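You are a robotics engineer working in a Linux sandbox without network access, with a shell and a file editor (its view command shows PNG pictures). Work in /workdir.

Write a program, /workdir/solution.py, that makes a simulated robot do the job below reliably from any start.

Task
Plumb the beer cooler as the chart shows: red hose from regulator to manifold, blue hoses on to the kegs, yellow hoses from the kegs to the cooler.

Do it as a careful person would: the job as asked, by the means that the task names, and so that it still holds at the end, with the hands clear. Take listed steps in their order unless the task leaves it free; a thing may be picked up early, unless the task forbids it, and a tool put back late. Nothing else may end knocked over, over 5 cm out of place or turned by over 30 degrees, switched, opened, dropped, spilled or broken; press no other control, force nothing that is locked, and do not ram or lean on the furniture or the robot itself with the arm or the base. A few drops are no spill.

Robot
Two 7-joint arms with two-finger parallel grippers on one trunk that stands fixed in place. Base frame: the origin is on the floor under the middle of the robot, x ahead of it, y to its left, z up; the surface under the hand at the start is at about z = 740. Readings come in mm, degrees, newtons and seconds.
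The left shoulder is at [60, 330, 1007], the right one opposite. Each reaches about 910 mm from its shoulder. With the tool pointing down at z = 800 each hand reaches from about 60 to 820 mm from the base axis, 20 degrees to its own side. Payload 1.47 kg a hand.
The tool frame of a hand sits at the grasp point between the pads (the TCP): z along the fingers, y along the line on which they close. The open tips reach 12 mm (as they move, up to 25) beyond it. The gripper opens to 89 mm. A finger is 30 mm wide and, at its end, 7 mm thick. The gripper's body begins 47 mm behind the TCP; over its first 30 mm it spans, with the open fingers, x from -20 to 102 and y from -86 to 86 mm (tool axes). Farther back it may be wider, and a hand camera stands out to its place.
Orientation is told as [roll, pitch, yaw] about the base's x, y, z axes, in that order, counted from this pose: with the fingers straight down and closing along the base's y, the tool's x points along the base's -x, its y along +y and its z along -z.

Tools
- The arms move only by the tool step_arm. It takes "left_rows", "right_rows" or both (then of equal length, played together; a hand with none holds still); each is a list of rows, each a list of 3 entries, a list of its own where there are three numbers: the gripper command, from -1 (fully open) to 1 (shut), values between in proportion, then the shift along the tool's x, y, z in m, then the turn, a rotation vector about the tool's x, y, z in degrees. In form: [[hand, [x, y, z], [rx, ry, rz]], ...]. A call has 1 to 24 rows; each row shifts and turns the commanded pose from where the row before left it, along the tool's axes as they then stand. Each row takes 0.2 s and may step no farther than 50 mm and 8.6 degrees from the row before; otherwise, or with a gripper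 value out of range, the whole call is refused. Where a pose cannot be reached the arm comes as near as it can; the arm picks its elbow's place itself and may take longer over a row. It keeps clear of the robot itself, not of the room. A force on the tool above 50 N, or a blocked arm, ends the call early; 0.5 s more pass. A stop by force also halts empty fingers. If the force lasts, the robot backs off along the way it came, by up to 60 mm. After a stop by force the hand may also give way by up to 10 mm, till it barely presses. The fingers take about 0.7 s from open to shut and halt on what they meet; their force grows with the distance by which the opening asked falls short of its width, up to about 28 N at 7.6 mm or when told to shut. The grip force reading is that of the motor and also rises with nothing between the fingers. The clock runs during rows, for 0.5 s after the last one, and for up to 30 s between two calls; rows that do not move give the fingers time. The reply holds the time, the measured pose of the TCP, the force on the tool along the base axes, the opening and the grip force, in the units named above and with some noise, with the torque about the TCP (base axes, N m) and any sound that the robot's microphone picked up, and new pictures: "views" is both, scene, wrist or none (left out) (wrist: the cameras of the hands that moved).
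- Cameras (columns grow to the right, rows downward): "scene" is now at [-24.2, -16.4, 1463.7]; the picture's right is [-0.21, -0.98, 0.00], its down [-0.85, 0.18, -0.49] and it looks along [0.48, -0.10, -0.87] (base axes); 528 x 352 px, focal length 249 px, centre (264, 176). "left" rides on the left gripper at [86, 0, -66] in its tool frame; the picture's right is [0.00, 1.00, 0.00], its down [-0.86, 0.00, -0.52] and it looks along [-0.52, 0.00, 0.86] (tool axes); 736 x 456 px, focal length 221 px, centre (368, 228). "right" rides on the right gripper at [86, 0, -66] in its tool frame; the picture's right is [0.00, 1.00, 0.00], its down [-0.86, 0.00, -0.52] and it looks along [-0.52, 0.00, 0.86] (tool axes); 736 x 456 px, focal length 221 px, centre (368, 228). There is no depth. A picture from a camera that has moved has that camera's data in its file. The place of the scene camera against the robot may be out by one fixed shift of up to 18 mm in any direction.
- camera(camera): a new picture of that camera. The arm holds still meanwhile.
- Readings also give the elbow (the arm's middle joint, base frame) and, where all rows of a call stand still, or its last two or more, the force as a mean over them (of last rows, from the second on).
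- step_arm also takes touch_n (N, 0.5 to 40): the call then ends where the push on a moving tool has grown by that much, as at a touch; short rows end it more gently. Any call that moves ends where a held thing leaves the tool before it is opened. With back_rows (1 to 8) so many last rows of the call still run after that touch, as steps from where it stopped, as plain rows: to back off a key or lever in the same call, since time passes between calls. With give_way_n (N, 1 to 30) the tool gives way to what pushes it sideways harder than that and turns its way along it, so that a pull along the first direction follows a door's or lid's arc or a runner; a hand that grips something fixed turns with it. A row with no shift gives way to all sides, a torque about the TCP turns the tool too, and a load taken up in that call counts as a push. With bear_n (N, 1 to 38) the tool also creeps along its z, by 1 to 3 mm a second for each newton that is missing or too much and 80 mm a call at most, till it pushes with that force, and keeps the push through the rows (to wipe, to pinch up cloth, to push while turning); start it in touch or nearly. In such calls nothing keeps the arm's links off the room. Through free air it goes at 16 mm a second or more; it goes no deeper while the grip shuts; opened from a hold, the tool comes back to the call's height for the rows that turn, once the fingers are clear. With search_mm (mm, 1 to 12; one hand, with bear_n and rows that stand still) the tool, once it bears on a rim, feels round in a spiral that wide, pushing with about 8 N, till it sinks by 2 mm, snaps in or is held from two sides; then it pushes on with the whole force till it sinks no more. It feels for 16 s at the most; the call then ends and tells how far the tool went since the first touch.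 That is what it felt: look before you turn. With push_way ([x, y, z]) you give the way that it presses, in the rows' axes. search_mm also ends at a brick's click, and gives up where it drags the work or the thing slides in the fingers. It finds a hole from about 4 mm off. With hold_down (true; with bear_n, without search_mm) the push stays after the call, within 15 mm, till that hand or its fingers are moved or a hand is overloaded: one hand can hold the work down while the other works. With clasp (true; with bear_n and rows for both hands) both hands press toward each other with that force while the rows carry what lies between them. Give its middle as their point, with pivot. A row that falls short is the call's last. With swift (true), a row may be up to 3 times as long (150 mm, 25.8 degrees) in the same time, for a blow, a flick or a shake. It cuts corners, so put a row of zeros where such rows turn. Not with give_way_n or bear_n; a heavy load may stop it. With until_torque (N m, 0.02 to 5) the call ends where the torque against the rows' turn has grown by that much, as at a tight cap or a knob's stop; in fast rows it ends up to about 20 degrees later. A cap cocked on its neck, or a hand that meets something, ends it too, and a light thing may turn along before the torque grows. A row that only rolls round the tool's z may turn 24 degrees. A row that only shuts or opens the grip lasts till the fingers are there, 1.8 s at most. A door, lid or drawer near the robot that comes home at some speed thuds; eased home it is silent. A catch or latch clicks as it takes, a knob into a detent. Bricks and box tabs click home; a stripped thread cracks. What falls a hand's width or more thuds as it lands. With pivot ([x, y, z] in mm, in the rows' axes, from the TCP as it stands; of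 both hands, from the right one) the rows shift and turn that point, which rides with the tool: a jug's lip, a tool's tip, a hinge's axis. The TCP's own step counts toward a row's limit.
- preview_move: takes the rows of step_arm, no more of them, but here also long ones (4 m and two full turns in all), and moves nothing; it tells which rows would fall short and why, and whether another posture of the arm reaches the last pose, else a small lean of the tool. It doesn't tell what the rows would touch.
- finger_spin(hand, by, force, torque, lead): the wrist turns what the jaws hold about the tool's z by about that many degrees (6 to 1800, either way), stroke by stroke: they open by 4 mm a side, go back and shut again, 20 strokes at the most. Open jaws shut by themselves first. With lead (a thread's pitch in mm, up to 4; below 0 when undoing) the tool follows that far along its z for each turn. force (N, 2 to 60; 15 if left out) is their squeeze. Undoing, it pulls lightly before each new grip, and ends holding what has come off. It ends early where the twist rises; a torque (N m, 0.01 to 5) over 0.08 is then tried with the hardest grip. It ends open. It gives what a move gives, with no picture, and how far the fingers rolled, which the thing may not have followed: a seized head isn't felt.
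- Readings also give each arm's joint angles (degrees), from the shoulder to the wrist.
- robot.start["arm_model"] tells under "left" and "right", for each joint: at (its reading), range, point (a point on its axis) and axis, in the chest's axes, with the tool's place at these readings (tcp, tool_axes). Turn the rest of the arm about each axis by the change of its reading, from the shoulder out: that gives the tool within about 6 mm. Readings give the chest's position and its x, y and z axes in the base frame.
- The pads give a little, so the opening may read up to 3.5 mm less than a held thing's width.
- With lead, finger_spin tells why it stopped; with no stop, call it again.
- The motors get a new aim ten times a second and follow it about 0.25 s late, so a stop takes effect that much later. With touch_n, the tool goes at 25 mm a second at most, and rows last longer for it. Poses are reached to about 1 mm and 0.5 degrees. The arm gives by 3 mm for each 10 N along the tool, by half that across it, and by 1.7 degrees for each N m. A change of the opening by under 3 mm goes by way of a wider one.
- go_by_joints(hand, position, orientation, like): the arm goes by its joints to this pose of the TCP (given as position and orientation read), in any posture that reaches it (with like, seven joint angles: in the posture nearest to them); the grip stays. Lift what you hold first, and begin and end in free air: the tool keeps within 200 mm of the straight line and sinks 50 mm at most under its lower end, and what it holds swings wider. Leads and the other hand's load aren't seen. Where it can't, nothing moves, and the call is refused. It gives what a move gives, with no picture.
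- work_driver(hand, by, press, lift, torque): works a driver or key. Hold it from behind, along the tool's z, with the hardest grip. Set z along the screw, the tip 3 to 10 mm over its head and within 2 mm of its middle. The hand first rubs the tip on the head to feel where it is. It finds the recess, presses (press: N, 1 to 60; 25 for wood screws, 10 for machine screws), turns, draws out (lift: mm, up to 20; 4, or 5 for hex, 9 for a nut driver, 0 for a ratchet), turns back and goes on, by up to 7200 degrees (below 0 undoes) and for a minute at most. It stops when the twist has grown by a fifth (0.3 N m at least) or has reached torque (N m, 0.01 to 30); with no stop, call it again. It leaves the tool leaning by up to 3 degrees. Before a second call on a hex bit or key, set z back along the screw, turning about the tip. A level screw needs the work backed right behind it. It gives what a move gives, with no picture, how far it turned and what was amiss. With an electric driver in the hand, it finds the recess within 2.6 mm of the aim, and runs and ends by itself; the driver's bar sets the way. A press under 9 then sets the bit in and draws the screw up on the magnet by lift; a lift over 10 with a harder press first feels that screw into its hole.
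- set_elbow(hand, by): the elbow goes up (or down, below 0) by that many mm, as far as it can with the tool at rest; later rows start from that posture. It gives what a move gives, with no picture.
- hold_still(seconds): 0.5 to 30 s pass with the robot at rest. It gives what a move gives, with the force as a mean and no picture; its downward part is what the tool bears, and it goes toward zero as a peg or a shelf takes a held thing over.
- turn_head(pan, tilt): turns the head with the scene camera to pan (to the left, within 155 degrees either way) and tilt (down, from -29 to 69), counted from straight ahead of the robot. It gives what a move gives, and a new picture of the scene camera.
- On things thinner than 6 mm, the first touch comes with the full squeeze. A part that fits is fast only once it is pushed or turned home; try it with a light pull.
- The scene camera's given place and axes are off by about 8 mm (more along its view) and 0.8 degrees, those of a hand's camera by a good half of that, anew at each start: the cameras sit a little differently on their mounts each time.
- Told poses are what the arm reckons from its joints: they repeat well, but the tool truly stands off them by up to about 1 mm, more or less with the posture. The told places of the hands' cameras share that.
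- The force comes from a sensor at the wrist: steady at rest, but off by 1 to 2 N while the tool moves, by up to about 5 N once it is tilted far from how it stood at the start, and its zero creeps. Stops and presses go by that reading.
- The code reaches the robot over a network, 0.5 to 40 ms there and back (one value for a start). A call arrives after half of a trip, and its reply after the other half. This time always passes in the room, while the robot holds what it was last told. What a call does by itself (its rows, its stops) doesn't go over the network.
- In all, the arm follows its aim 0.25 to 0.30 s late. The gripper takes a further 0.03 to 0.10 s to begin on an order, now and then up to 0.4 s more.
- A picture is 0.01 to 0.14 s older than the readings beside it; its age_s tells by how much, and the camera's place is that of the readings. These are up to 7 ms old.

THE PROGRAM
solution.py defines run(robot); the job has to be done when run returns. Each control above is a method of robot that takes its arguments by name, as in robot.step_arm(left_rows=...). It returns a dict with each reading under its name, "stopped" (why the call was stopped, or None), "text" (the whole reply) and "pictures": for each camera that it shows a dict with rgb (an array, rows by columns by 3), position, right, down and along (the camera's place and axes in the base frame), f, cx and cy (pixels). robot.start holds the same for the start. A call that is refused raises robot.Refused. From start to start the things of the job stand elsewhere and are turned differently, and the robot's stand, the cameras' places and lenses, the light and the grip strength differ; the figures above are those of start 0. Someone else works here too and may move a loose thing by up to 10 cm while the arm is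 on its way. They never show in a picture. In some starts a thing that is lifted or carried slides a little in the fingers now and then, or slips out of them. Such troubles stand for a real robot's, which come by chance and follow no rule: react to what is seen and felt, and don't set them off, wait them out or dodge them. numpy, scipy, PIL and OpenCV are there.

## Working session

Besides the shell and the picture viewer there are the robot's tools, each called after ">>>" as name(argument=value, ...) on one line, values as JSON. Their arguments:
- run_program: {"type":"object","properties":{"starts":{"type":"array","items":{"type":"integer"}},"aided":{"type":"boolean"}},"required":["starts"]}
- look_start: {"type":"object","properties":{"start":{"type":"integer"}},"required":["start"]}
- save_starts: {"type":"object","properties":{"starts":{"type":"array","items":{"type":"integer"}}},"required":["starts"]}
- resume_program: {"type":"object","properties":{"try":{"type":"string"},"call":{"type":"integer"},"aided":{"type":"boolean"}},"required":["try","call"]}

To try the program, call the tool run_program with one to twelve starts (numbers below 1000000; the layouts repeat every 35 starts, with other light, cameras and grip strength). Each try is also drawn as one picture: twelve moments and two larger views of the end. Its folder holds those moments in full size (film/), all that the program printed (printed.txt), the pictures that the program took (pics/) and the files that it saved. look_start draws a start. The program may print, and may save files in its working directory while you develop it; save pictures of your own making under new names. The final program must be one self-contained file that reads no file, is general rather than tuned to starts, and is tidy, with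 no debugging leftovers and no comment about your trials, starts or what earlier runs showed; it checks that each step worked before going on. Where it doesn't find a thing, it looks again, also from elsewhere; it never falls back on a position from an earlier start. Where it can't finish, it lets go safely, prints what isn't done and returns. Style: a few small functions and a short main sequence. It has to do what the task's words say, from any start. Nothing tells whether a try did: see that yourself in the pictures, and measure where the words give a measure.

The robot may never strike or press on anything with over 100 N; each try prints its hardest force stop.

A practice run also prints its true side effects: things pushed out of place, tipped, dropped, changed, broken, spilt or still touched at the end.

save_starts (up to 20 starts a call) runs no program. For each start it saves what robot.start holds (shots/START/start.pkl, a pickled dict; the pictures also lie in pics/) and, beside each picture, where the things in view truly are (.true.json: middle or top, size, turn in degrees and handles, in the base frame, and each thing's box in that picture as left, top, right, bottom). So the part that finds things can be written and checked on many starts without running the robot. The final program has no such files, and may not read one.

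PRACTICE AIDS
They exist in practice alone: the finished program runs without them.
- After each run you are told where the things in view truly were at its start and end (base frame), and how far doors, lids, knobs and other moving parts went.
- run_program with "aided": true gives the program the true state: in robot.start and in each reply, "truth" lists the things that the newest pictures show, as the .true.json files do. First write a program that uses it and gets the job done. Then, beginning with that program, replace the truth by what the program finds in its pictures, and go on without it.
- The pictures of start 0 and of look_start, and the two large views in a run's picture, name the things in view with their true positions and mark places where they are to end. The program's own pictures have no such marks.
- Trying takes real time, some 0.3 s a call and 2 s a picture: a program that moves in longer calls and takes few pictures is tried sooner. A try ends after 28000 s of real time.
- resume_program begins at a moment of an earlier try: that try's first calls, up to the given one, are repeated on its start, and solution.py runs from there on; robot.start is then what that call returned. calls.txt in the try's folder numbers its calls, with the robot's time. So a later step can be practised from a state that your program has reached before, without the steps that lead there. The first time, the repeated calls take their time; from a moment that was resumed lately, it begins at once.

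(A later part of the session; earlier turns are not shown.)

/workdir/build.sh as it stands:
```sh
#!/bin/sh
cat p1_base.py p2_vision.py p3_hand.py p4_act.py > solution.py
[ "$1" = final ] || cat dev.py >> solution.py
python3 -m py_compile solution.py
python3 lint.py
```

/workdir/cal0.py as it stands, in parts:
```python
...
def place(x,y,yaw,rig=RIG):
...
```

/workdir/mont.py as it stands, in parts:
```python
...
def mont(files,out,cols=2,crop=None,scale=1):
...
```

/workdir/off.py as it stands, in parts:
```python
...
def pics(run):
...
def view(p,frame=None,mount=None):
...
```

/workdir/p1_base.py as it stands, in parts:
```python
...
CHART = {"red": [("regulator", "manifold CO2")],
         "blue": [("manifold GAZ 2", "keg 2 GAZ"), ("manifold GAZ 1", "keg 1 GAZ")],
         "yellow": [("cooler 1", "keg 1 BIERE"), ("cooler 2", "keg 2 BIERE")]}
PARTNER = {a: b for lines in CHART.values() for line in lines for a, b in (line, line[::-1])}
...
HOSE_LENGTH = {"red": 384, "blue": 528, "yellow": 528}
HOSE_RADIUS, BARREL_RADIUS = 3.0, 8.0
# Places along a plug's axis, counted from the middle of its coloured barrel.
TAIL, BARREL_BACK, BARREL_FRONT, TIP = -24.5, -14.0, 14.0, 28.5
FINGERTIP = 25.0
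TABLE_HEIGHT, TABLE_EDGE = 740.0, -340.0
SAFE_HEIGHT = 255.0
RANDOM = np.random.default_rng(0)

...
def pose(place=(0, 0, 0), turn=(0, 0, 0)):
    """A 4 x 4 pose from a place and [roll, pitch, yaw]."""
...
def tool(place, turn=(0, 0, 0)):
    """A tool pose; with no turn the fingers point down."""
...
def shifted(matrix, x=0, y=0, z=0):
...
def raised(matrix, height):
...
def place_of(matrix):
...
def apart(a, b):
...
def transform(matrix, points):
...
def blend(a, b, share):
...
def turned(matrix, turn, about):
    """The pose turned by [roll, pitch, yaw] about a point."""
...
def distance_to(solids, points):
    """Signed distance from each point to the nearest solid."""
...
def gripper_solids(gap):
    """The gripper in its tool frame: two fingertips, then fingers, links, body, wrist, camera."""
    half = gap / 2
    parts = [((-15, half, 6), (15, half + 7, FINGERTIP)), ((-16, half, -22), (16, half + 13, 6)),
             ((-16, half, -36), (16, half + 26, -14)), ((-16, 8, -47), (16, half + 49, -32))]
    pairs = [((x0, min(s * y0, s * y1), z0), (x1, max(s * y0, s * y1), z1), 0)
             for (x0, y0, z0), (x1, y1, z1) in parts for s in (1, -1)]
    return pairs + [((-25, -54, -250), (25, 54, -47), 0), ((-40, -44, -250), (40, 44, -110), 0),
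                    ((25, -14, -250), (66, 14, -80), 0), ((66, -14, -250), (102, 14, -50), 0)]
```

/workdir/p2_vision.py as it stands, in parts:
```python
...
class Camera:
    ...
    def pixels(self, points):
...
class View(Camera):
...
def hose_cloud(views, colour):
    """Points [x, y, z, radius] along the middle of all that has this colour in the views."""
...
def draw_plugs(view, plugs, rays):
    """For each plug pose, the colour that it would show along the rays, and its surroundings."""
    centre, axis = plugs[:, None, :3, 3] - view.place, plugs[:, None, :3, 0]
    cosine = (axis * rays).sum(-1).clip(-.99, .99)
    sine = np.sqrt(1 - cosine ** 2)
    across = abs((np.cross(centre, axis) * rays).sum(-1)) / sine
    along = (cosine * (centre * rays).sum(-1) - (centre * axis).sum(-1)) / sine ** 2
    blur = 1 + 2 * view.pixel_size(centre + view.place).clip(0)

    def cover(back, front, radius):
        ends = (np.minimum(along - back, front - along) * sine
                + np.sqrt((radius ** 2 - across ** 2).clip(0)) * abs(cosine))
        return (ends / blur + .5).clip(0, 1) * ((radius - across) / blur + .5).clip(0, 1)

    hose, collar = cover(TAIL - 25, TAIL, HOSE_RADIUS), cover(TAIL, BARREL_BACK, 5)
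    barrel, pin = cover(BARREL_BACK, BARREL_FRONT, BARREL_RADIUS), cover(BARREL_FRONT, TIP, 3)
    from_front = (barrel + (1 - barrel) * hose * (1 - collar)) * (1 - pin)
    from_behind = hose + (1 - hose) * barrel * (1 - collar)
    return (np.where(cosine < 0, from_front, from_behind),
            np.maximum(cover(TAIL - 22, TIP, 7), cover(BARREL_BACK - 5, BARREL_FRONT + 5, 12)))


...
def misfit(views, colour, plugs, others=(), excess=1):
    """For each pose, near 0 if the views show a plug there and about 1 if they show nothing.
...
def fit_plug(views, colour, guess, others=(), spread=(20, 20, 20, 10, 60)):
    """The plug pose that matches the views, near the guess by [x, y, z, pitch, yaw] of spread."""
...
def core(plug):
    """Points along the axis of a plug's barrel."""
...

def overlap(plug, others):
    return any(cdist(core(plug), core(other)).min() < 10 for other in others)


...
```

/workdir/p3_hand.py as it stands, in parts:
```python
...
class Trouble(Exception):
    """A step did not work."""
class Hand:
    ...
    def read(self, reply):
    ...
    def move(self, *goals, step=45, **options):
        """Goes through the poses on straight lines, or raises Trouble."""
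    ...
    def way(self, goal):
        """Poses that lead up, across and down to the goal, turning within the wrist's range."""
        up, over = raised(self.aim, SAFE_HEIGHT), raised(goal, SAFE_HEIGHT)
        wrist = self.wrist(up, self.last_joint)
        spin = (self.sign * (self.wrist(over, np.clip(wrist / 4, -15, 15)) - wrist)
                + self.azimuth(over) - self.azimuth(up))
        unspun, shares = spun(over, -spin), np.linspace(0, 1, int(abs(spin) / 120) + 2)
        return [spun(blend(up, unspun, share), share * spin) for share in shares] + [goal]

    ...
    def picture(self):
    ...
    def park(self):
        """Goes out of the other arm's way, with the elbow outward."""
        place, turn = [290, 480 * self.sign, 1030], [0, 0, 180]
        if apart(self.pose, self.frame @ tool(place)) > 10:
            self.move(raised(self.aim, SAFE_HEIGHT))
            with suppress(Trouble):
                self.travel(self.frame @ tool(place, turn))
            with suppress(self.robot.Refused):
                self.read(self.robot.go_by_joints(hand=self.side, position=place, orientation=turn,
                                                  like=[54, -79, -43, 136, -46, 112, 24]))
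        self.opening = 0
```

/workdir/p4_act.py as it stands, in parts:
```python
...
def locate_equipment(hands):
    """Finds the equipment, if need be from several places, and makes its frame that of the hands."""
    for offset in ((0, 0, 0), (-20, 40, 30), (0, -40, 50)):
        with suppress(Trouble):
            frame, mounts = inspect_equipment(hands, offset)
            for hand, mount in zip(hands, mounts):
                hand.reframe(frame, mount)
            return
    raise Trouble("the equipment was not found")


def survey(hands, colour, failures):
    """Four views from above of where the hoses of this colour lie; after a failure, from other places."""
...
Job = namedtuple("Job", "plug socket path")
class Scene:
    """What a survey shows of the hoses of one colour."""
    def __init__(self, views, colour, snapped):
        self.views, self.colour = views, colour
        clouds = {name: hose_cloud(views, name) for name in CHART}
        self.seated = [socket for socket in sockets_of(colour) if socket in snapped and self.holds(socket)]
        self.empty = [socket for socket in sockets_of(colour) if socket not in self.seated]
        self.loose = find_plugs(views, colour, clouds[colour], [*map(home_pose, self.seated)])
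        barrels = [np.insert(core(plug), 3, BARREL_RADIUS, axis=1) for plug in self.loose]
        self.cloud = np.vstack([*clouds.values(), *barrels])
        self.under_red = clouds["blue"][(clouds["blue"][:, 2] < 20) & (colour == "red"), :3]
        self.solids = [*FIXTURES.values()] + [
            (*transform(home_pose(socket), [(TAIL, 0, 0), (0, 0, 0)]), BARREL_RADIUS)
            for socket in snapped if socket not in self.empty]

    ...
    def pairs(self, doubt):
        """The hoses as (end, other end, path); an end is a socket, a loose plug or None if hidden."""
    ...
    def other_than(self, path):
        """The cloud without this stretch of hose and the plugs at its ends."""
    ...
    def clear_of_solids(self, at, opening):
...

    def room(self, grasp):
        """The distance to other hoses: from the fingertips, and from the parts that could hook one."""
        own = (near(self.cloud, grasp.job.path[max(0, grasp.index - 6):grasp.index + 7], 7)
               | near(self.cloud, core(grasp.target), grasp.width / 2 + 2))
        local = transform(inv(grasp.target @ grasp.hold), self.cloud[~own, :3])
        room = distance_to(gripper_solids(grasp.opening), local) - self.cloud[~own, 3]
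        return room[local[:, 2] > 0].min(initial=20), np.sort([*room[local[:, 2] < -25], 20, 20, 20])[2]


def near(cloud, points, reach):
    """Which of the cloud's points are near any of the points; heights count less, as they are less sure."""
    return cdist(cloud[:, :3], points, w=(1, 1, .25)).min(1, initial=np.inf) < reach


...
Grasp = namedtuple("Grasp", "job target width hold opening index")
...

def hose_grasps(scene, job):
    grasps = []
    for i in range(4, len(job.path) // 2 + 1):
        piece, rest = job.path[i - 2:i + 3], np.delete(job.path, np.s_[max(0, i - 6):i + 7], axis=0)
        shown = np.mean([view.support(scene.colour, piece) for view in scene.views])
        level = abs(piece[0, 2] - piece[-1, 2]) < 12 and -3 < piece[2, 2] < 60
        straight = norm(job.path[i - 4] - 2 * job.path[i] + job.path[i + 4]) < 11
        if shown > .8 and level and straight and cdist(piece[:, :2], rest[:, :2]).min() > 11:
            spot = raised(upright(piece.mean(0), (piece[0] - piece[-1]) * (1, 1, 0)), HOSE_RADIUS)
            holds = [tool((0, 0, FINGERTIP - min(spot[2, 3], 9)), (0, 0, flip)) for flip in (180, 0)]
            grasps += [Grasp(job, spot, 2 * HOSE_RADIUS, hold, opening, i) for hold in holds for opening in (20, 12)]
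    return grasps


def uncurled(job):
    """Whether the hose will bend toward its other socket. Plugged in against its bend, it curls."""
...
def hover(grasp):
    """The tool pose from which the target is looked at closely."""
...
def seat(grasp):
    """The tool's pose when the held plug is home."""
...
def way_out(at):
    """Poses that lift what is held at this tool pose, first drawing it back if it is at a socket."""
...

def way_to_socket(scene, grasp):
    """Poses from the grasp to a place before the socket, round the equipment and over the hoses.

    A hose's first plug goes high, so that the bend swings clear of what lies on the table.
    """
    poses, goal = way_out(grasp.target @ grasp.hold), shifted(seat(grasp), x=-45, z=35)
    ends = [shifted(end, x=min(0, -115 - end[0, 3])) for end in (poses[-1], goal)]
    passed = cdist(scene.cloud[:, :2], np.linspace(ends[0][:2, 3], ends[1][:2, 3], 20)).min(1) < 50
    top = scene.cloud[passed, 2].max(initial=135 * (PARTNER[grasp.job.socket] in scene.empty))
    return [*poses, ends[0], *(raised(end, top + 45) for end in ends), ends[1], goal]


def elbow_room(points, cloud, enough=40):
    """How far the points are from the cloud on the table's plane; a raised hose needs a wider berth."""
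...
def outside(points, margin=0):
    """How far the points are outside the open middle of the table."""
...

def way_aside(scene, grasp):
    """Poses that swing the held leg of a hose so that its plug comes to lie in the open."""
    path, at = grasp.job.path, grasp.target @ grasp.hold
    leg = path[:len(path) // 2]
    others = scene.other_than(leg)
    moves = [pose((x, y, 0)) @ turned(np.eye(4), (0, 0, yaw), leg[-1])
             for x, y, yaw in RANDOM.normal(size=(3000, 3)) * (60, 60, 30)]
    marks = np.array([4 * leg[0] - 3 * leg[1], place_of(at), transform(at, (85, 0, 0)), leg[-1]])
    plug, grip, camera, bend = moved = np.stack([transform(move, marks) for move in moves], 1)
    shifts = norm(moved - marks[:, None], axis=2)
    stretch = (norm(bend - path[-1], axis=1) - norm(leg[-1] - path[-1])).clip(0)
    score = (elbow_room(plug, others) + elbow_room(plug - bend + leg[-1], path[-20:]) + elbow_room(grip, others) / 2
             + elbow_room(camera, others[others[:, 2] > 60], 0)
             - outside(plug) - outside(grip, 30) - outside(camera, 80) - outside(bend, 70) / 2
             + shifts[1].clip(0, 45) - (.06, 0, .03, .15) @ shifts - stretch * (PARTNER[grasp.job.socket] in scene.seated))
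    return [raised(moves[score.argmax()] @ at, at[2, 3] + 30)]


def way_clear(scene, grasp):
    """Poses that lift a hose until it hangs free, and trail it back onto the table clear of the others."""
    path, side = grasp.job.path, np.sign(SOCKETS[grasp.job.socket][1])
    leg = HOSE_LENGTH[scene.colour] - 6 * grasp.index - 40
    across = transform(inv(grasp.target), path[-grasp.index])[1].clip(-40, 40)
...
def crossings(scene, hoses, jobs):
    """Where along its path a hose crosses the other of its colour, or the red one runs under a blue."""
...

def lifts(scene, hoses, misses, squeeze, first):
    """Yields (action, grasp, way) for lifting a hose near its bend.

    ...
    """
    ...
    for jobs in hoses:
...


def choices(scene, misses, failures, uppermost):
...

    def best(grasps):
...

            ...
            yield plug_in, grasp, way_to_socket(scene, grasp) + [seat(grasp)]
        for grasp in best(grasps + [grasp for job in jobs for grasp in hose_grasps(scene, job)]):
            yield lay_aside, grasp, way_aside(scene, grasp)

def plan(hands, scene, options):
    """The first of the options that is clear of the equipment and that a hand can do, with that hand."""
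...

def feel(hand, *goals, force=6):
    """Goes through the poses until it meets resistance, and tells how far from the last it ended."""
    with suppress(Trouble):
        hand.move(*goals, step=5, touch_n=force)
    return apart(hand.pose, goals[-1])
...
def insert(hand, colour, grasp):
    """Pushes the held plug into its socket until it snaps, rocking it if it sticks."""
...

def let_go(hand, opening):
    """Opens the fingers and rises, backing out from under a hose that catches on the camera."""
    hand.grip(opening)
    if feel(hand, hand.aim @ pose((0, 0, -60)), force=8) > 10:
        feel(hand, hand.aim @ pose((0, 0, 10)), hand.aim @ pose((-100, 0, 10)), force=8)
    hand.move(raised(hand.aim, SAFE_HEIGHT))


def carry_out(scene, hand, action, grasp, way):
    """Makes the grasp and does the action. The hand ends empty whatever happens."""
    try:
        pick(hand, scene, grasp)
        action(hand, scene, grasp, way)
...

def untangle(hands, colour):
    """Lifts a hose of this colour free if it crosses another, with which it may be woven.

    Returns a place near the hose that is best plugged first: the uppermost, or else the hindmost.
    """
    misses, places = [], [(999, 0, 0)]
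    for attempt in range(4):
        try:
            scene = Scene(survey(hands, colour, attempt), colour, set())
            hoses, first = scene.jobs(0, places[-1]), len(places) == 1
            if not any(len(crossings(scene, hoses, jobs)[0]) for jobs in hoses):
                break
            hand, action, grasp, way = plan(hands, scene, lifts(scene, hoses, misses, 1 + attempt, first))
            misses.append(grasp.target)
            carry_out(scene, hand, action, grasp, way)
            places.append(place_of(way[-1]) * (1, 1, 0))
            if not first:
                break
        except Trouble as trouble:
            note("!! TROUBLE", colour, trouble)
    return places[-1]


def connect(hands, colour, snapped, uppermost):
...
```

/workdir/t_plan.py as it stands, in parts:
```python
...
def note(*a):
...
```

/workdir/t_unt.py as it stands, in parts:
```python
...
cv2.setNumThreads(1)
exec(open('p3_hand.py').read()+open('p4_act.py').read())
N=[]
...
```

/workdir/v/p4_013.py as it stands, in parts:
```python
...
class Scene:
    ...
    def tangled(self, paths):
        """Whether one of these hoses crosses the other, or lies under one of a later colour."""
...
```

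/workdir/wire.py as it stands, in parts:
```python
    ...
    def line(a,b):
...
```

```bash
cd /workdir
python3 - <<'EOF'
import re
def sub(f,a,b,n=1):
    s=open(f).read(); assert s.count(a)==n,(f,a,s.count(a)); open(f,'w').write(s.replace(a,b))
# --- arms
sub('p3_hand.py','int(abs(spin) / 120) + 2','int(abs(spin) / 120) + 3')
sub('p3_hand.py','''            self.move(raised(self.aim, SAFE_HEIGHT))
            with suppress(Trouble):
''','''            with suppress(Trouble):
''')
sub('p3_hand.py','like=[54, -79, -43, 136, -46, 112, 24]','like=[-126, 79, 137, 136, -46, 112, 24]')
sub('p1_base.py','((25, -14, -250), (66, 14, -80), 0), ((66, -14, -250), (102, 14, -50), 0)]','((25, -14, -250), (66, 14, -80), 3), ((66, -14, -250), (102, 14, -50), 3)]')
# --- plug as balls
sub('p2_vision.py','''def overlap(plug, others):
    return any(cdist(core(plug), core(other)).min() < 10 for other in others)
''','''def balls(plug):
    """A plug's collar, barrel and pin as balls [x, y, z, radius]."""
    parts = {5: (-22, -17), BARREL_RADIUS: (-9, -4.5, 0, 4.5, 9), PIN_RADIUS: (18, 22, 26)}
    return np.array([(*transform(plug, (x, 0, 0)), radius) for radius, places in parts.items() for x in places])


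def overlap(plug, others):
    own = balls(plug)
    return any((own[:, 3:] + other[:, 3] - cdist(own[:, :3], other[:, :3])).max() > 6 for other in map(balls, others))
''')
sub('p2_vision.py','cover(BARREL_FRONT, TIP, 3)','cover(BARREL_FRONT, TIP, PIN_RADIUS)')
sub('p1_base.py','HOSE_RADIUS, BARREL_RADIUS = 3.0, 8.0','HOSE_RADIUS, BARREL_RADIUS, PIN_RADIUS = 3.0, 8.0, 3.0')
sub('p4_act.py','''        barrels = [np.insert(core(plug), 3, BARREL_RADIUS, axis=1) for plug in self.loose]
        self.cloud = np.vstack([*clouds.values(), *barrels])
''','''        self.cloud = np.vstack([*clouds.values(), *map(balls, self.loose)])
''')
EOF
cat t_det.py; grep -n "== " runs/015_start34/log.txt | sed -n 6,8p; python3 seg.py 015_start34 11 | tail -22 | cut -c1-220
```

```text
from off import *
from multiprocessing import Pool
cv2.setNumThreads(1)
def one(a):
    run,k,col,ps,T,pairs=a
    vs=[view(p) for p in ps]; seated=[home_pose(s) for s in sockets_of(col) if norm(place_of(home_pose(s))-T,axis=1).min()<7]; t=time.time()
    plugs=find_plugs(vs,col,hose_cloud(vs,col),seated); out=[]; good=[]; ims=[]; t=time.time()-t
    pickle.dump(plugs,open(f'/tmp/pl_{run}_{k}.pkl','wb'))
    def crop(q):
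        v=min(vs,key=lambda v:norm(v.pixels(q)-(368,180))); c=v.pixels(q).clip(0,(735,455)).astype(int)
        im=cv2.resize(np.pad(v.picture['rgb'],((40,40),(40,40),(0,0)))[c[1]:c[1]+80,c[0]:c[0]+80],None,fx=3,fy=3,interpolation=cv2.INTER_CUBIC)
        for p in plugs: cv2.arrowedLine(im,*((v.pixels(transform(p,[(-14,0,0),(14,0,0)]))-c+40.5)*3).astype(int),(0,255,0),1,tipLength=.3)
        cv2.putText(im,f'{run} {k}',(2,12),0,.45,(255,0,255),1); ims.append(im)
    for p in plugs:
        e=transform(inv(p),T)-(2,0,0); e=e[norm(e,axis=1).argmin()]; m=misfit(vs,col,[p],beside(p,plugs))[0]
        if norm(e)>3.8 and p[2,3]<35 or norm(e)>6: out.append(f"{'FALSE' if norm(e)>9 else 'off'} {place_of(p).round()} m{m:.2f} e{e.round()}"); crop(place_of(p))
        else: good.append(m)
    for q in T:
        if all(norm(q-place_of(p))>9 for p in plugs+seated) and q[2]>0: out.append(f'MISS {q.round()}'); crop(q)
    if out: print(run,k,col,*out,flush=True)
    return good,ims[:1],t
R=Pool(2).map(one,list(surveys([os.path.basename(d) for a in sys.argv[1:] for d in sorted(glob.glob('runs/'+a+'*'))])),1)
G=sum([r[0] for r in R],[]); print(len(G),np.quantile(G,[.5,.9,.97,1]),'cpu',np.mean([r[2] for r in R])); mont(sum([r[1] for r in R],[]),'v/m.png',6)
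368:== left blue keg 2 GAZ DRAG <-104.8 51.2 3.0|0.0 0.0 -35.3> 6.00 <0.0 0.0 22.0|0.0 0.0 180.0> 20 5 uncurled True <-174.3 4.7 55.0|0.0 0.0 81.1>
398:== left blue keg 2 GAZ DRAG <-104.1 51.3 6.1|0.0 0.0 -35.7> 6.00 <0.0 0.0 18.9|0.0 0.0 180.0> 20 5 uncurled True <-139.4 26.3 55.0|0.0 0.0 108.5>
433:== right blue keg 2 GAZ DRAG <-61.3 22.8 10.9|0.0 0.0 -36.1> 6.00 <0.0 0.0 16.0|0.0 0.0 0.0> 20 11 uncurled True <-146.1 -52.9 56.9|0.0 0.0 -76.2>
SURVEY 11 blue [V257 V259 V261 V263]
 plug blue <-271.5 70.6 8.0|0.0 0.0 -115.6> mis 0.08 err [-0.54, -0.13, -0.06]
 plug blue <-333.0 91.1 8.0|0.0 0.0 -116.6> mis 0.19 err [1.95, -1.58, 9.94]
 MISSED [-335.85, 90.88, -1.94]
 MISSED [-25.81, -45.03, 9.06]
 costs {(0, 1):55 (0, 2):52 (1, 2):14 (2, 3):45 (1, 3):45 (0, 3):45} [[0 3] [1 2]]
  option <-104.8 51.2 25.0|0.0 0.0 144.7> 20 16.15 20.00 7.62
   #264 preview left every row is in reach
plan cpu 2.0
== left blue keg 2 GAZ DRAG <-104.8 51.2 3.0|0.0 0.0 -35.3> 6.00 <0.0 0.0 22.0|0.0 0.0 180.0> 20 5 uncurled True <-174.3 4.7 55.0|0.0 0.0 81.1>
   #265 t580 L 10 <-117.0 60.6 94.2|0.3 0.0 144.5> F [0.1, 0.3, 0.6] gap 0.0 J [81, -42, -8]
close 0.71 moved <0.0 0.0 0.0|0.0 0.0 4.0>
   #267 t583 L 2 touch_n <-105.8 51.2 53.4|0.2 0.1 148.5> F [-1.1, 1.0, 0.4] gap 0.0 J [78, -39, -9] STOP row 2 (left hand): touch; the commanded pose now li
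   #268 t584 L 1 <-105.8 51.2 53.5|0.2 0.1 148.5> F [0.1, 0.3, 0.3] gap 20.1 J [78, -39, -9]
   #269 t587 L 12 touch_n <-105.2 51.4 113.5|0.2 0.2 148.5> F [0.1, 0.1, 0.6] gap 20.1 J [81, -43, -4]
   #270 t589 L 4 <-105.9 49.8 253.9|0.1 -0.1 148.5> F [0.2, 0.3, 0.4] gap 20.1 J [83, -45, 4]
!! TROUBLE blue row 2 (left hand): touchs on the row's line, as far along as the tool got
   #271 t590 L 1 <-105.6 49.7 255.2|0.1 -0.1 148.5> F [0.1, 0.3, 0.4] gap 20.1 J [83, -45, 4]
   #272 t594 L 14 <-259.8 529.1 291.3|-0.2 0.1 179.9> F [0.1, 0.2, 0.4] gap 20.1 J [41, -41, 14]
   #273 t595 L go_by_joints <-260.1 529.1 289.7|-0.1 0.2 179.9> F [0.3, 0.2, 0.4] gap 20.1 J [52, -42, 22]
 holds manifold GAZ 2 <0.6 -0.4 0.1|0.0 0.8 3.1> [0.1]
```

```bash
cd /workdir && cat > sub.py <<'EOF'
def sub(f,a,b,n=1):
    s=open(f).read(); assert s.count(a)==n,(f,a,s.count(a)); open(f,'w').write(s.replace(a,b))
def fn(f,name,new):
    """replace a top-level function or a method (name with its indent)"""
    import re
    s=open(f).read(); ind=name[:len(name)-len(name.lstrip())]
    m=re.search(r'^%sdef %s\(.*?(?=\n\n\n|\n\n%sdef |\n?\Z)'%(ind,name.strip(),ind if ind else 'XX'),s,re.S|re.M); assert m,name
    open(f,'w').write(s[:m.start()]+new.strip('\n')+s[m.end():])
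EOF
python3 - <<'EOF'
from sub import *
f='p4_act.py'
fn(f,'    jobs','''
    def jobs(self, doubt, uppermost=FAR_BACK):
        """For each unfinished hose its possible next jobs.

        A begun hose comes first, then the hindmost, or of two that cross the one nearest the given place.
        """
        free = [line[0] for line in CHART[self.colour] if {*line} <= {*self.empty}]
        begun, fresh = [], []
        for end, other, path in self.pairs(doubt):
            if not isinstance(end, str) and free:
                fresh.append([Job(end, free[0], path), Job(other, free[0], path[::-1])])
            elif isinstance(end, str) and not isinstance(other, str) and PARTNER[end] in self.empty:
                begun.append([Job(other, PARTNER[end], path[::-1])])
        favoured = uppermost if tangled(self, fresh) else FAR_BACK
        return begun + sorted(fresh, key=lambda jobs: norm(jobs[0].path - favoured, axis=1).min())
''')
fn(f,'    room','''
    def room(self, grasp):
        own = (near(self.cloud, grasp.job.path[max(0, grasp.index - 6):grasp.index + 7], 7)
               | near(self.cloud, core(grasp.target), grasp.width / 2 + 2))
        return clearance(self.cloud[~own], grasp.target @ grasp.hold, grasp.opening)


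def clearance(cloud, at, opening):
    """The distance to the cloud: from the fingertips, and from the parts that could hook a hose."""
    local = transform(inv(at), cloud[:, :3])
    room = distance_to(gripper_solids(opening), local) - cloud[:, 3]
    return room[local[:, 2] > 0].min(initial=20), np.sort([*room[local[:, 2] < -25], 20, 20, 20])[2]
''')
sub('p1_base.py','SAFE_HEIGHT = 255.0\n','SAFE_HEIGHT, FAR_BACK = 255.0, (999, 0, 0)\n')
sub(f,'''def hose_grasps(scene, job):''','''def pin_grasps(job):
    """Grasps that fit beside a touching plug, where there is no room for a finger at the barrel."""
    holds = [tool((TIP + 3, 0, 20), (0, 0, flip)) for flip in (180, 0)]
    return [Grasp(job, job.plug, 2 * PIN_RADIUS, hold, opening, 0)
            for hold in holds for opening in (16, 11) if job.plug is not None]


def hose_grasps(scene, job, spacing=11):
    """Grasps of the straight pieces of a hose's leg that lie that far from the rest of it."""''')
sub(f,"rest[:, :2]).min() > 11:","rest[:, :2]).min() > spacing:")
fn(f,'ranked','''
def merit(grasp):
    """How good a grasp is, apart from the room that it has."""
    merit = grasp.opening / 8 + grasp.hold[0, 0] / 2 - 8 * norm(grasp.hold[:2, 2])
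    if grasp.index == 0:
        merit += 4 * uncurled(grasp.job) + np.interp(grasp.target[0, 3] - TABLE_EDGE, (10, 50), (8, 0))
    return merit


def ranked(scene, grasps, misses, squeeze, index=0):
    """The grasps that have room, the best first, favouring those near the index."""
    scored = []
    for grasp in grasps:
        low, high = scene.room(grasp)
        missed = sum(apart(miss, grasp.target @ grasp.hold) < 15 for miss in misses)
        score = merit(grasp) + min(low, 4) + min(high, 15) / 8 - abs(grasp.index - index) / 4 - 3 * missed
        if low > -squeeze and high > 2 and missed < 2:
            scored.append((score, grasp, low, high))
    for score, grasp, low, high in sorted(scored, key=lambda entry: -entry[0]):
        if all(scene.clear_of_solids(at, grasp.opening) for at in (grasp.target @ grasp.hold, hover(grasp))):
            note('  option', grasp.target @ grasp.hold, grasp.opening, low, high, score)
            yield grasp
''')
sub(f,"misses.append(grasp.target)","misses.append(grasp.target @ grasp.hold)",2)
fn(f,'way_to_socket','''
def way_to_socket(scene, grasp):
    """Poses from the grasp to a place before the socket, so high that the hose swings clear of the others."""
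    poses, goal = way_out(grasp.target @ grasp.hold), shifted(seat(grasp), x=-45, z=35)
    ends = [shifted(end, x=min(0, -115 - end[0, 3])) for end in (poses[-1], goal)]
    passed = cdist(scene.cloud[:, :2], np.linspace(ends[0][:2, 3], ends[1][:2, 3], 20)).min(1) < 50
    height = max(scene.cloud[passed, 2].max(initial=150) + 45, goal[2, 3])
    return [*poses, *(raised(end, height) for end in (poses[-1], *ends)), ends[1], goal]
''')
fn(f,'way_aside','''
def way_aside(scene, grasp):
    """Poses that swing the held leg of a hose so that its plug comes to lie in the open."""
    path, at = grasp.job.path, grasp.target @ grasp.hold
    leg = path[:len(path) // 2]
    others = scene.other_than(leg)
    moves = np.array([pose((x, y, 0)) @ turned(np.eye(4), (0, 0, yaw), leg[-1])
                      for x, y, yaw in RANDOM.normal(size=(3000, 3)) * (60, 60, 30)])
    marks = np.array([4 * leg[0] - 3 * leg[1], place_of(at), transform(at, (85, 0, 0)), leg[-1]])
    plug, grip, camera, bend = moved = np.stack([transform(move, marks) for move in moves], 1)
    shifts = norm(moved - marks[:, None], axis=2)
    stretch = (norm(bend - path[-1], axis=1) - norm(leg[-1] - path[-1])).clip(0)
    score = (elbow_room(plug, others) + elbow_room((plug + marks[0]) / 2, others, 20)
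             + elbow_room(plug - bend + leg[-1], path[-20:]) + elbow_room(grip, others) / 2
             - outside(plug) - outside(grip, 30) - outside(camera, 80) - outside(bend, 70) / 2
             + shifts[1].clip(0, 45) - (.06, 0, .03, .15) @ shifts
             - stretch * (PARTNER[grasp.job.socket] in scene.seated))
    goals, arches = moves[np.argsort(-score)[:500]] @ at, others[others[:, 2] > 60]
    unhooked = (goal for goal in goals if scene.clear_of_solids(goal, 28)
                and all(clearance(arches, blend(at, goal, share), 28)[1] > 2 for share in (.25, .5, .75, 1)))
    return [shifted(next(unhooked, goals[0]), z=30)]
''')
sub(f,'''def lifts(scene''','''def tangled(scene, hoses):
    return any(len(crossings(scene, hoses, jobs)[0]) for jobs in hoses)


def lifts(scene''')
sub(f,'''        for grasp in best(grasps + [grasp for job in jobs for grasp in hose_grasps(scene, job)]):
''','''        grasps += [grasp for job in jobs for grasp in pin_grasps(job) + hose_grasps(scene, job, 11 - 3 * failures)]
        for grasp in best(grasps):
''')
fn(f,'let_go','''
def let_go(hand, opening):
    """Opens the fingers and rises, backing out from under a hose that catches on the camera."""
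    hand.grip(opening)
    for _ in range(3):
        free = hand.aim @ pose((0, 0, -40))
        if feel(hand, free, raised(free, SAFE_HEIGHT), force=8, step=11) < 10:
            return
        lower = raised(shifted(hand.aim, z=-40), FINGERTIP + 20)
        feel(hand, lower, lower @ pose((-70, 0, 0)), force=8)
    raise Trouble("the hand is caught")
''')
sub(f,'def feel(hand, *goals, force=6):','def feel(hand, *goals, force=6, step=5):')
sub(f,'hand.move(*goals, step=5, touch_n=force)','hand.move(*goals, step=step, touch_n=force)')
fn(f,'untangle','''
def untangle(hands, colour):
    """Lifts a hose of this colour free if it crosses another, with which it may be woven.

    Returns a place on the hose that was laid down last.
    """
    misses, places = [], [FAR_BACK]
    for attempt in range(4):
        try:
            scene = Scene(survey(hands, colour, attempt), colour, set())
            hoses, first = scene.jobs(0), len(places) == 1
            if not tangled(scene, hoses):
                break
            hand, action, grasp, way = plan(hands, scene, lifts(scene, hoses, misses, 1 + attempt, first))
            misses.append(grasp.target @ grasp.hold)
            carry_out(scene, hand, action, grasp, way)
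            places.append(place_of(way[-1]) * (1, 1, 0))
            if not first:
                break
        except Trouble as trouble:
            note("!! TROUBLE", colour, trouble)
    return places[-1]
''')
EOF
./build.sh; export OMP_NUM_THREADS=1; python3 t_plan.py 015_start19 12 13 14 15 16 17 22 30 31 34; cp v/m.png v/m1.png;  python3 t_plan.py 015_start28 17 21 24 25 26; python3 mont.py v/m1.png v/m.png -c 1 -o v/m2.png
```

```text
19 13 r plug_in 28 [9, 6] | 19 12 r plug_in 28 [14, 13] | 19 14 r plug_in 28 [7, 12] | 19 15 r plug_in 28 [16, 3] | 19 16 r plug_in 28 [41, 19] | 19 17 l lay_aside 16 [27, 14] | 19 22 l lay_aside 28 [18, 16] | 19 30 r lay_aside 16 [0] | 19 31 r lay_aside 16 [0] | 19 34 r lay_aside 16 [9] | 10
28 24 l lay_aside 16 [0] | 28 17 r lay_aside 20 [17, 8] | 28 25 l lay_aside 16 [1] | 3
```

View /workdir/v/m2.png

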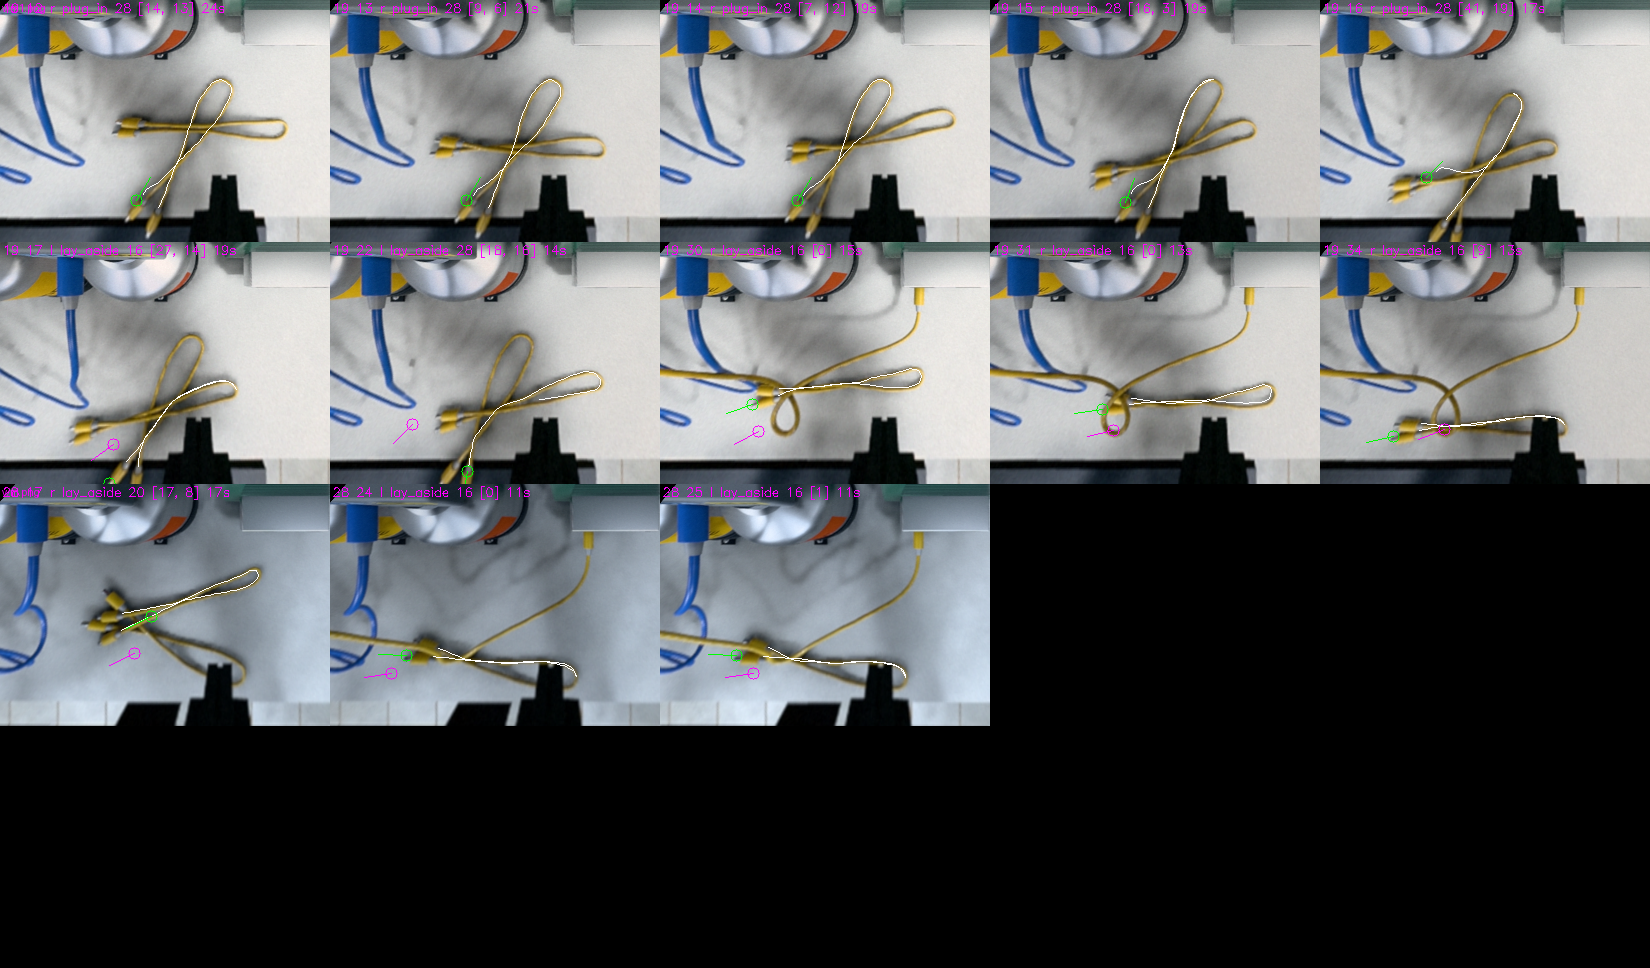

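```bash
cd /workdir && export OMP_NUM_THREADS=1; time python3 t_det.py 015 2>&1 | cut -c10-200
```

```text
1 2 blue off [-178.   37.   14.] m0.11 e[-1.  2. -4.]
1 18 blue off [-123.   29.   10.] m0.05 e[ 0.  3. -2.]
1 17 blue off [-154.   19.   11.] m0.21 e[-0.  4. -3.]
1 20 blue off [-125.   24.   13.] m0.12 e[-1.  0. -5.] off [-146.   -4.   14.] m0.19 e[-1.  0. -6.]
1 25 yellow MISS [-76. -69.   8.]
1 27 yellow off [-40. -19.  14.] m0.26 e[-3. -4. -6.]
10 1 yellow MISS [ -6. -69.   8.]
10 0 yellow MISS [ -6. -69.   8.]
19 13 yellow off [-290. -132.   12.] m0.30 e[ 4. -0. -2.]
19 12 yellow off [-290. -132.   12.] m0.34 e[ 4. -0. -2.]
19 14 yellow off [-291. -132.   11.] m0.31 e[ 4. -0. -2.]
19 15 yellow off [-288. -131.   15.] m0.37 e[ 7.  0. -3.] MISS [-295. -129.    8.]
19 16 yellow FALSE [-242.  -82.   16.] m0.39 e[ 35. -27.  17.] MISS [-350. -129.   10.]
19 22 yellow MISS [-335.  -99.    8.]
19 23 yellow off [-226.  -19.   16.] m0.36 e[ 6. -1. -4.] MISS [-187.  -60.    8.] MISS [-168.  -64.    8.]
19 25 yellow MISS [-182.  -57.    9.] MISS [-116. -256.    8.]
19 24 yellow MISS [-227.  -14.    8.]
19 27 yellow MISS [-182.  -57.    9.] MISS [-143.  -49.    8.] MISS [-119. -221.    8.]
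19 26 yellow MISS [-182.  -57.    9.]
19 28 yellow off [-112. -221.   11.] m0.35 e[ 0.  6. -3.] MISS [-182.  -57.    9.]
2 5 red MISS [-215.  130.    8.]
24 0 yellow MISS [ -2. -89.   8.]
24 1 yellow MISS [ -2. -89.   8.]
24 6 red MISS [-13. 357.   8.]
24 3 blue FALSE [-219.   44.   10.] m0.32 e[-9. -2.  0.] FALSE [-220.   55.    9.] m0.37 e[-6.  8.  1.] MISS [-230.   41.    9.]
24 19 yellow MISS [-32. -73.   8.] MISS [ -2. -89.   8.]
24 20 yellow MISS [-32. -73.   8.] MISS [ -2. -89.   8.]
24 21 yellow MISS [ -2. -89.   8.]
24 22 yellow MISS [-32. -73.   8.] MISS [ -2. -89.   8.]
24 23 yellow MISS [ -2. -89.   8.]
24 25 yellow off [-254.  -95.    8.] m0.14 e[ 1. -5.  0.]
28 4 blue MISS [-25. -69.   8.]
28 7 red MISS [-11. 351.   8.]
28 22 yellow off [-247.  -95.    8.] m0.37 e[5. 4. 1.]
34 0 yellow MISS [-110. -154.    9.]
34 1 yellow off [-218. -115.   11.] m0.26 e[-2. -1. -3.]
34 4 blue MISS [ -8. -93.   8.]
34 9 blue MISS [ -8. -93.   8.]
34 11 blue FALSE [-333.   91.    8.] m0.19 e[ -1.  -2. -10.] MISS [-26. -45.   9.]
34 10 blue FALSE [-332.   89.    8.] m0.11 e[ -2.  -5. -10.]
34 12 blue FALSE [-333.   91.    8.] m0.20 e[ -1.  -3. -10.] MISS [-26. -45.   9.]
34 15 blue FALSE [-333.   92.    8.] m0.22 e[  0.  -2. -10.]
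34 16 blue FALSE [-333.   91.    8.] m0.20 e[ -1.  -3. -10.]
 0.14 0.2  0.29] cpu 4.873468806193425
real	8m19.065s
user	16m26.001s
sys	0m2.314s
```

View /workdir/v/m.png

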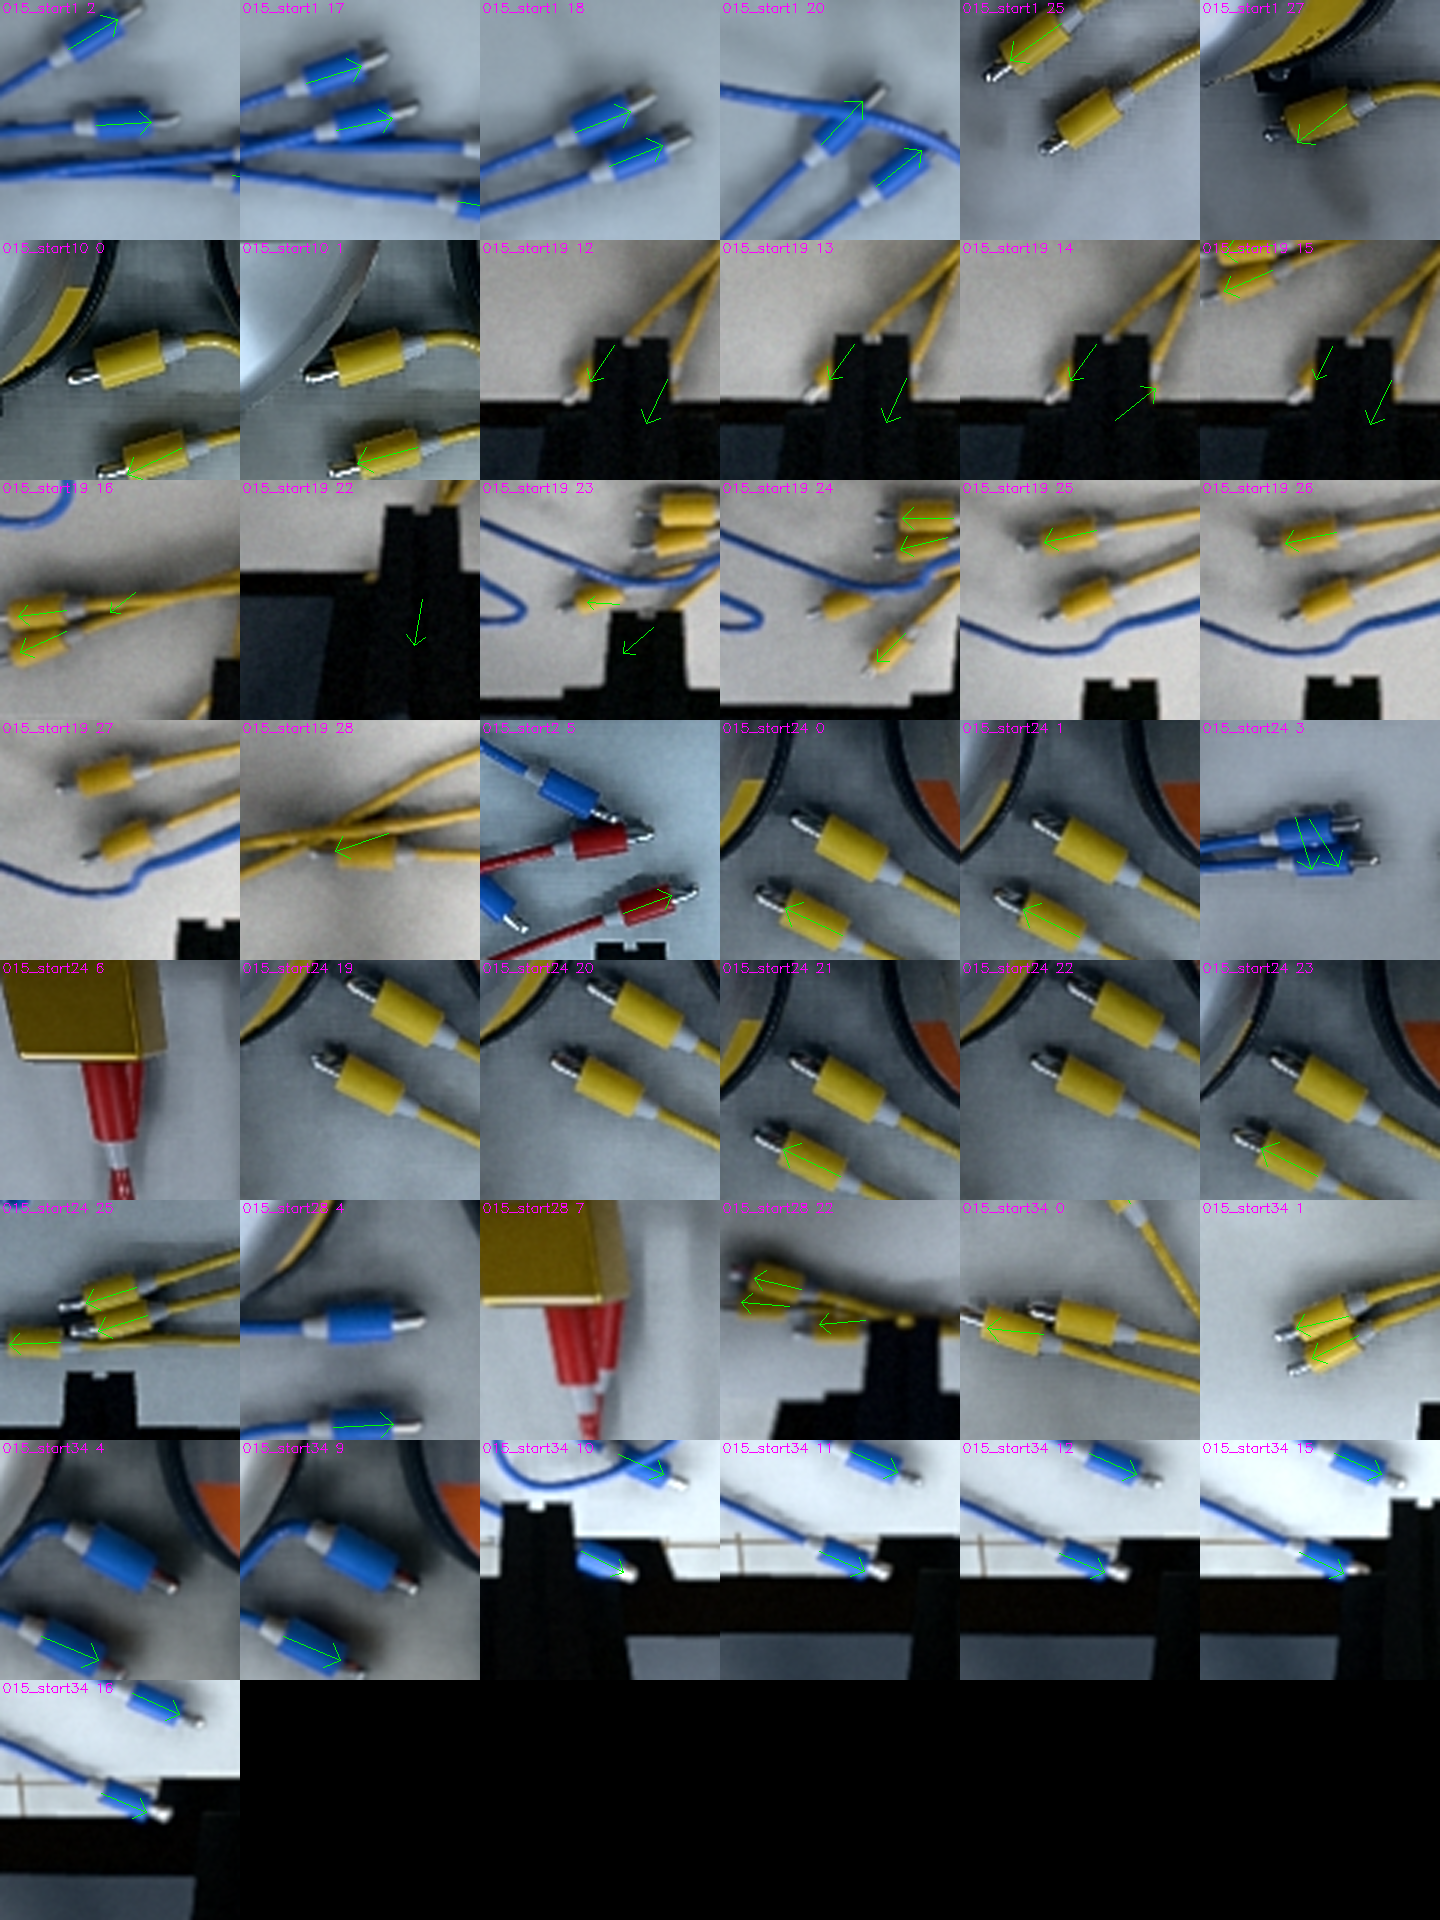

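```bash
cd /workdir && export OMP_NUM_THREADS=1; cat > t_miss.py <<'EOF'
from off import *
C=[('1',25,(-76,-69,8)),('19',25,(-182,-57,9)),('19',27,(-143,-49,8)),('19',12,(-292,-132,8)),('2',5,(-215,130,8)),('24',19,(-32,-73,8)),('34',0,(-110,-154,9)),('28',4,(-25,-69,8))]
ims=[]
for r,k,q in C:
    run='015_start'+r; P=pics(run); t=open(f'runs/{run}/log.txt').read().split('SURVEY')[1:][k]; col=t.split()[0]
    vs=[view(P[int(n)]) for n in re.findall(r'V(\d+)',t.split('\n')[0])]
    G=np.array([pose(q,(0,0,y)) for y in range(0,360,10)]); g=G[misfit(vs,col,G).argmin()]; p=fit_plug(vs,col,g); cl=hose_cloud(vs,col); c=cl[norm(cl[:,:3]-q,axis=1)<14]
    print(r,k,place_of(p).round(1),misfit(vs,col,[p]),[misfit([v],col,[p])[0].round(2).item() for v in vs],len(c),c[:,3].max(initial=0))
    for v in vs:
        c=v.pixels(np.array(q)).clip(0,(735,455)).astype(int)
        for img in (v.picture['rgb'],np.uint8(255*np.dstack([v.tint[col],v.tint[col],.4*(1-v.unhidden[col])]))):
            im=cv2.resize(np.pad(img,((30,30),(30,30),(0,0)))[c[1]:c[1]+60,c[0]:c[0]+60],None,fx=2.5,fy=2.5,interpolation=cv2.INTER_CUBIC)
            cv2.polylines(im,[((v.pixels(transform(p,[(-14,8,0),(14,8,0),(14,-8,0),(-14,-8,0)]))-c+30.5)*2.5).astype(int)],True,(255,0,255),1); ims.append(im)
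mont(ims,'v/m.png',8)
EOF
python3 t_miss.py; grep -h "^rig" runs/015_*/log.txt
```

```text
1 25 [-74.6 -72.3   7.8] [0.08] [0.08, 0.07, 0.24, 0.07] 3 3.0
19 25 [-180.8  -59.2    8.7] [0.14] [0.11, 0.11, 0.27, 0.15] 5 3.699364294533284
19 27 [-141.8  -51.6    8.8] [0.13] [0.13, 0.12, 0.25, 0.11] 10 5.288426647796472
19 12 [-294.4 -130.9    8.1] [0.14] [0.2, 0.14, 0.14, 0.16] 3 7.514867179195735
2 5 [-214.7  132.3    8.5] [0.13] [0.2, 0.16, 0.09, 0.16] 19 5.0091075795732465
24 19 [-34.7 -76.1   7.6] [0.15] [0.41, 0.07, 0.13, 0.06] 6 3.6773803213881395
34 0 [-111.5 -155.    10.7] [0.21] [0.23, 0.25, 0.2, 0.24] 12 8.0
28 4 [-25.7 -68.1   8.1] [0.16] [0.51, 0.07, 0.05, 0.07] 8 3.5148519306554205
rig <499.3 0.6 739.9|0.0 0.0 0.1> [<-2.7 -0.1 -2.1|0.2 0.1 0.1> <-3.1 -2.0 2.8|-0.3 0.3 0.3>]
rig <599.4 0.2 740.0|0.0 0.0 -0.0> [<4.4 -4.1 -7.2|-0.2 0.1 -0.1> <1.4 -1.5 -7.1|0.1 -0.2 0.1>]
rig <498.9 -99.3 739.6|0.0 0.0 -0.0> [<1.8 -3.1 -2.9|0.1 -0.1 0.6> <1.9 -0.4 5.5|0.3 -0.1 -0.5>]
rig <500.4 -0.4 740.1|0.0 0.0 -0.0> [<-1.0 2.0 -3.6|0.1 -0.0 0.1> <-0.9 -2.0 4.4|-0.2 -0.3 0.1>]
rig <499.6 0.0 739.5|0.0 0.0 -0.0> [<-5.6 -2.3 1.4|-0.1 -0.2 0.2> <0.8 -4.2 -2.3|0.3 0.1 -0.0>]
rig <549.6 -0.4 739.9|0.0 0.0 0.0> [<6.6 1.0 -11.7|-0.4 -0.2 -0.4> <-1.0 -2.4 -3.9|0.6 -0.3 -0.4>]
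rig <599.7 49.4 740.1|0.0 0.0 0.0> [<-0.4 1.5 1.8|0.2 -0.2 0.4> <3.6 -2.2 1.6|0.1 0.5 -0.2>]
rig <549.8 -50.0 739.9|0.0 0.0 -0.0> [<-3.0 -6.3 0.3|0.2 -0.2 -0.4> <1.8 3.0 -2.0|-0.1 0.5 0.3>]
```

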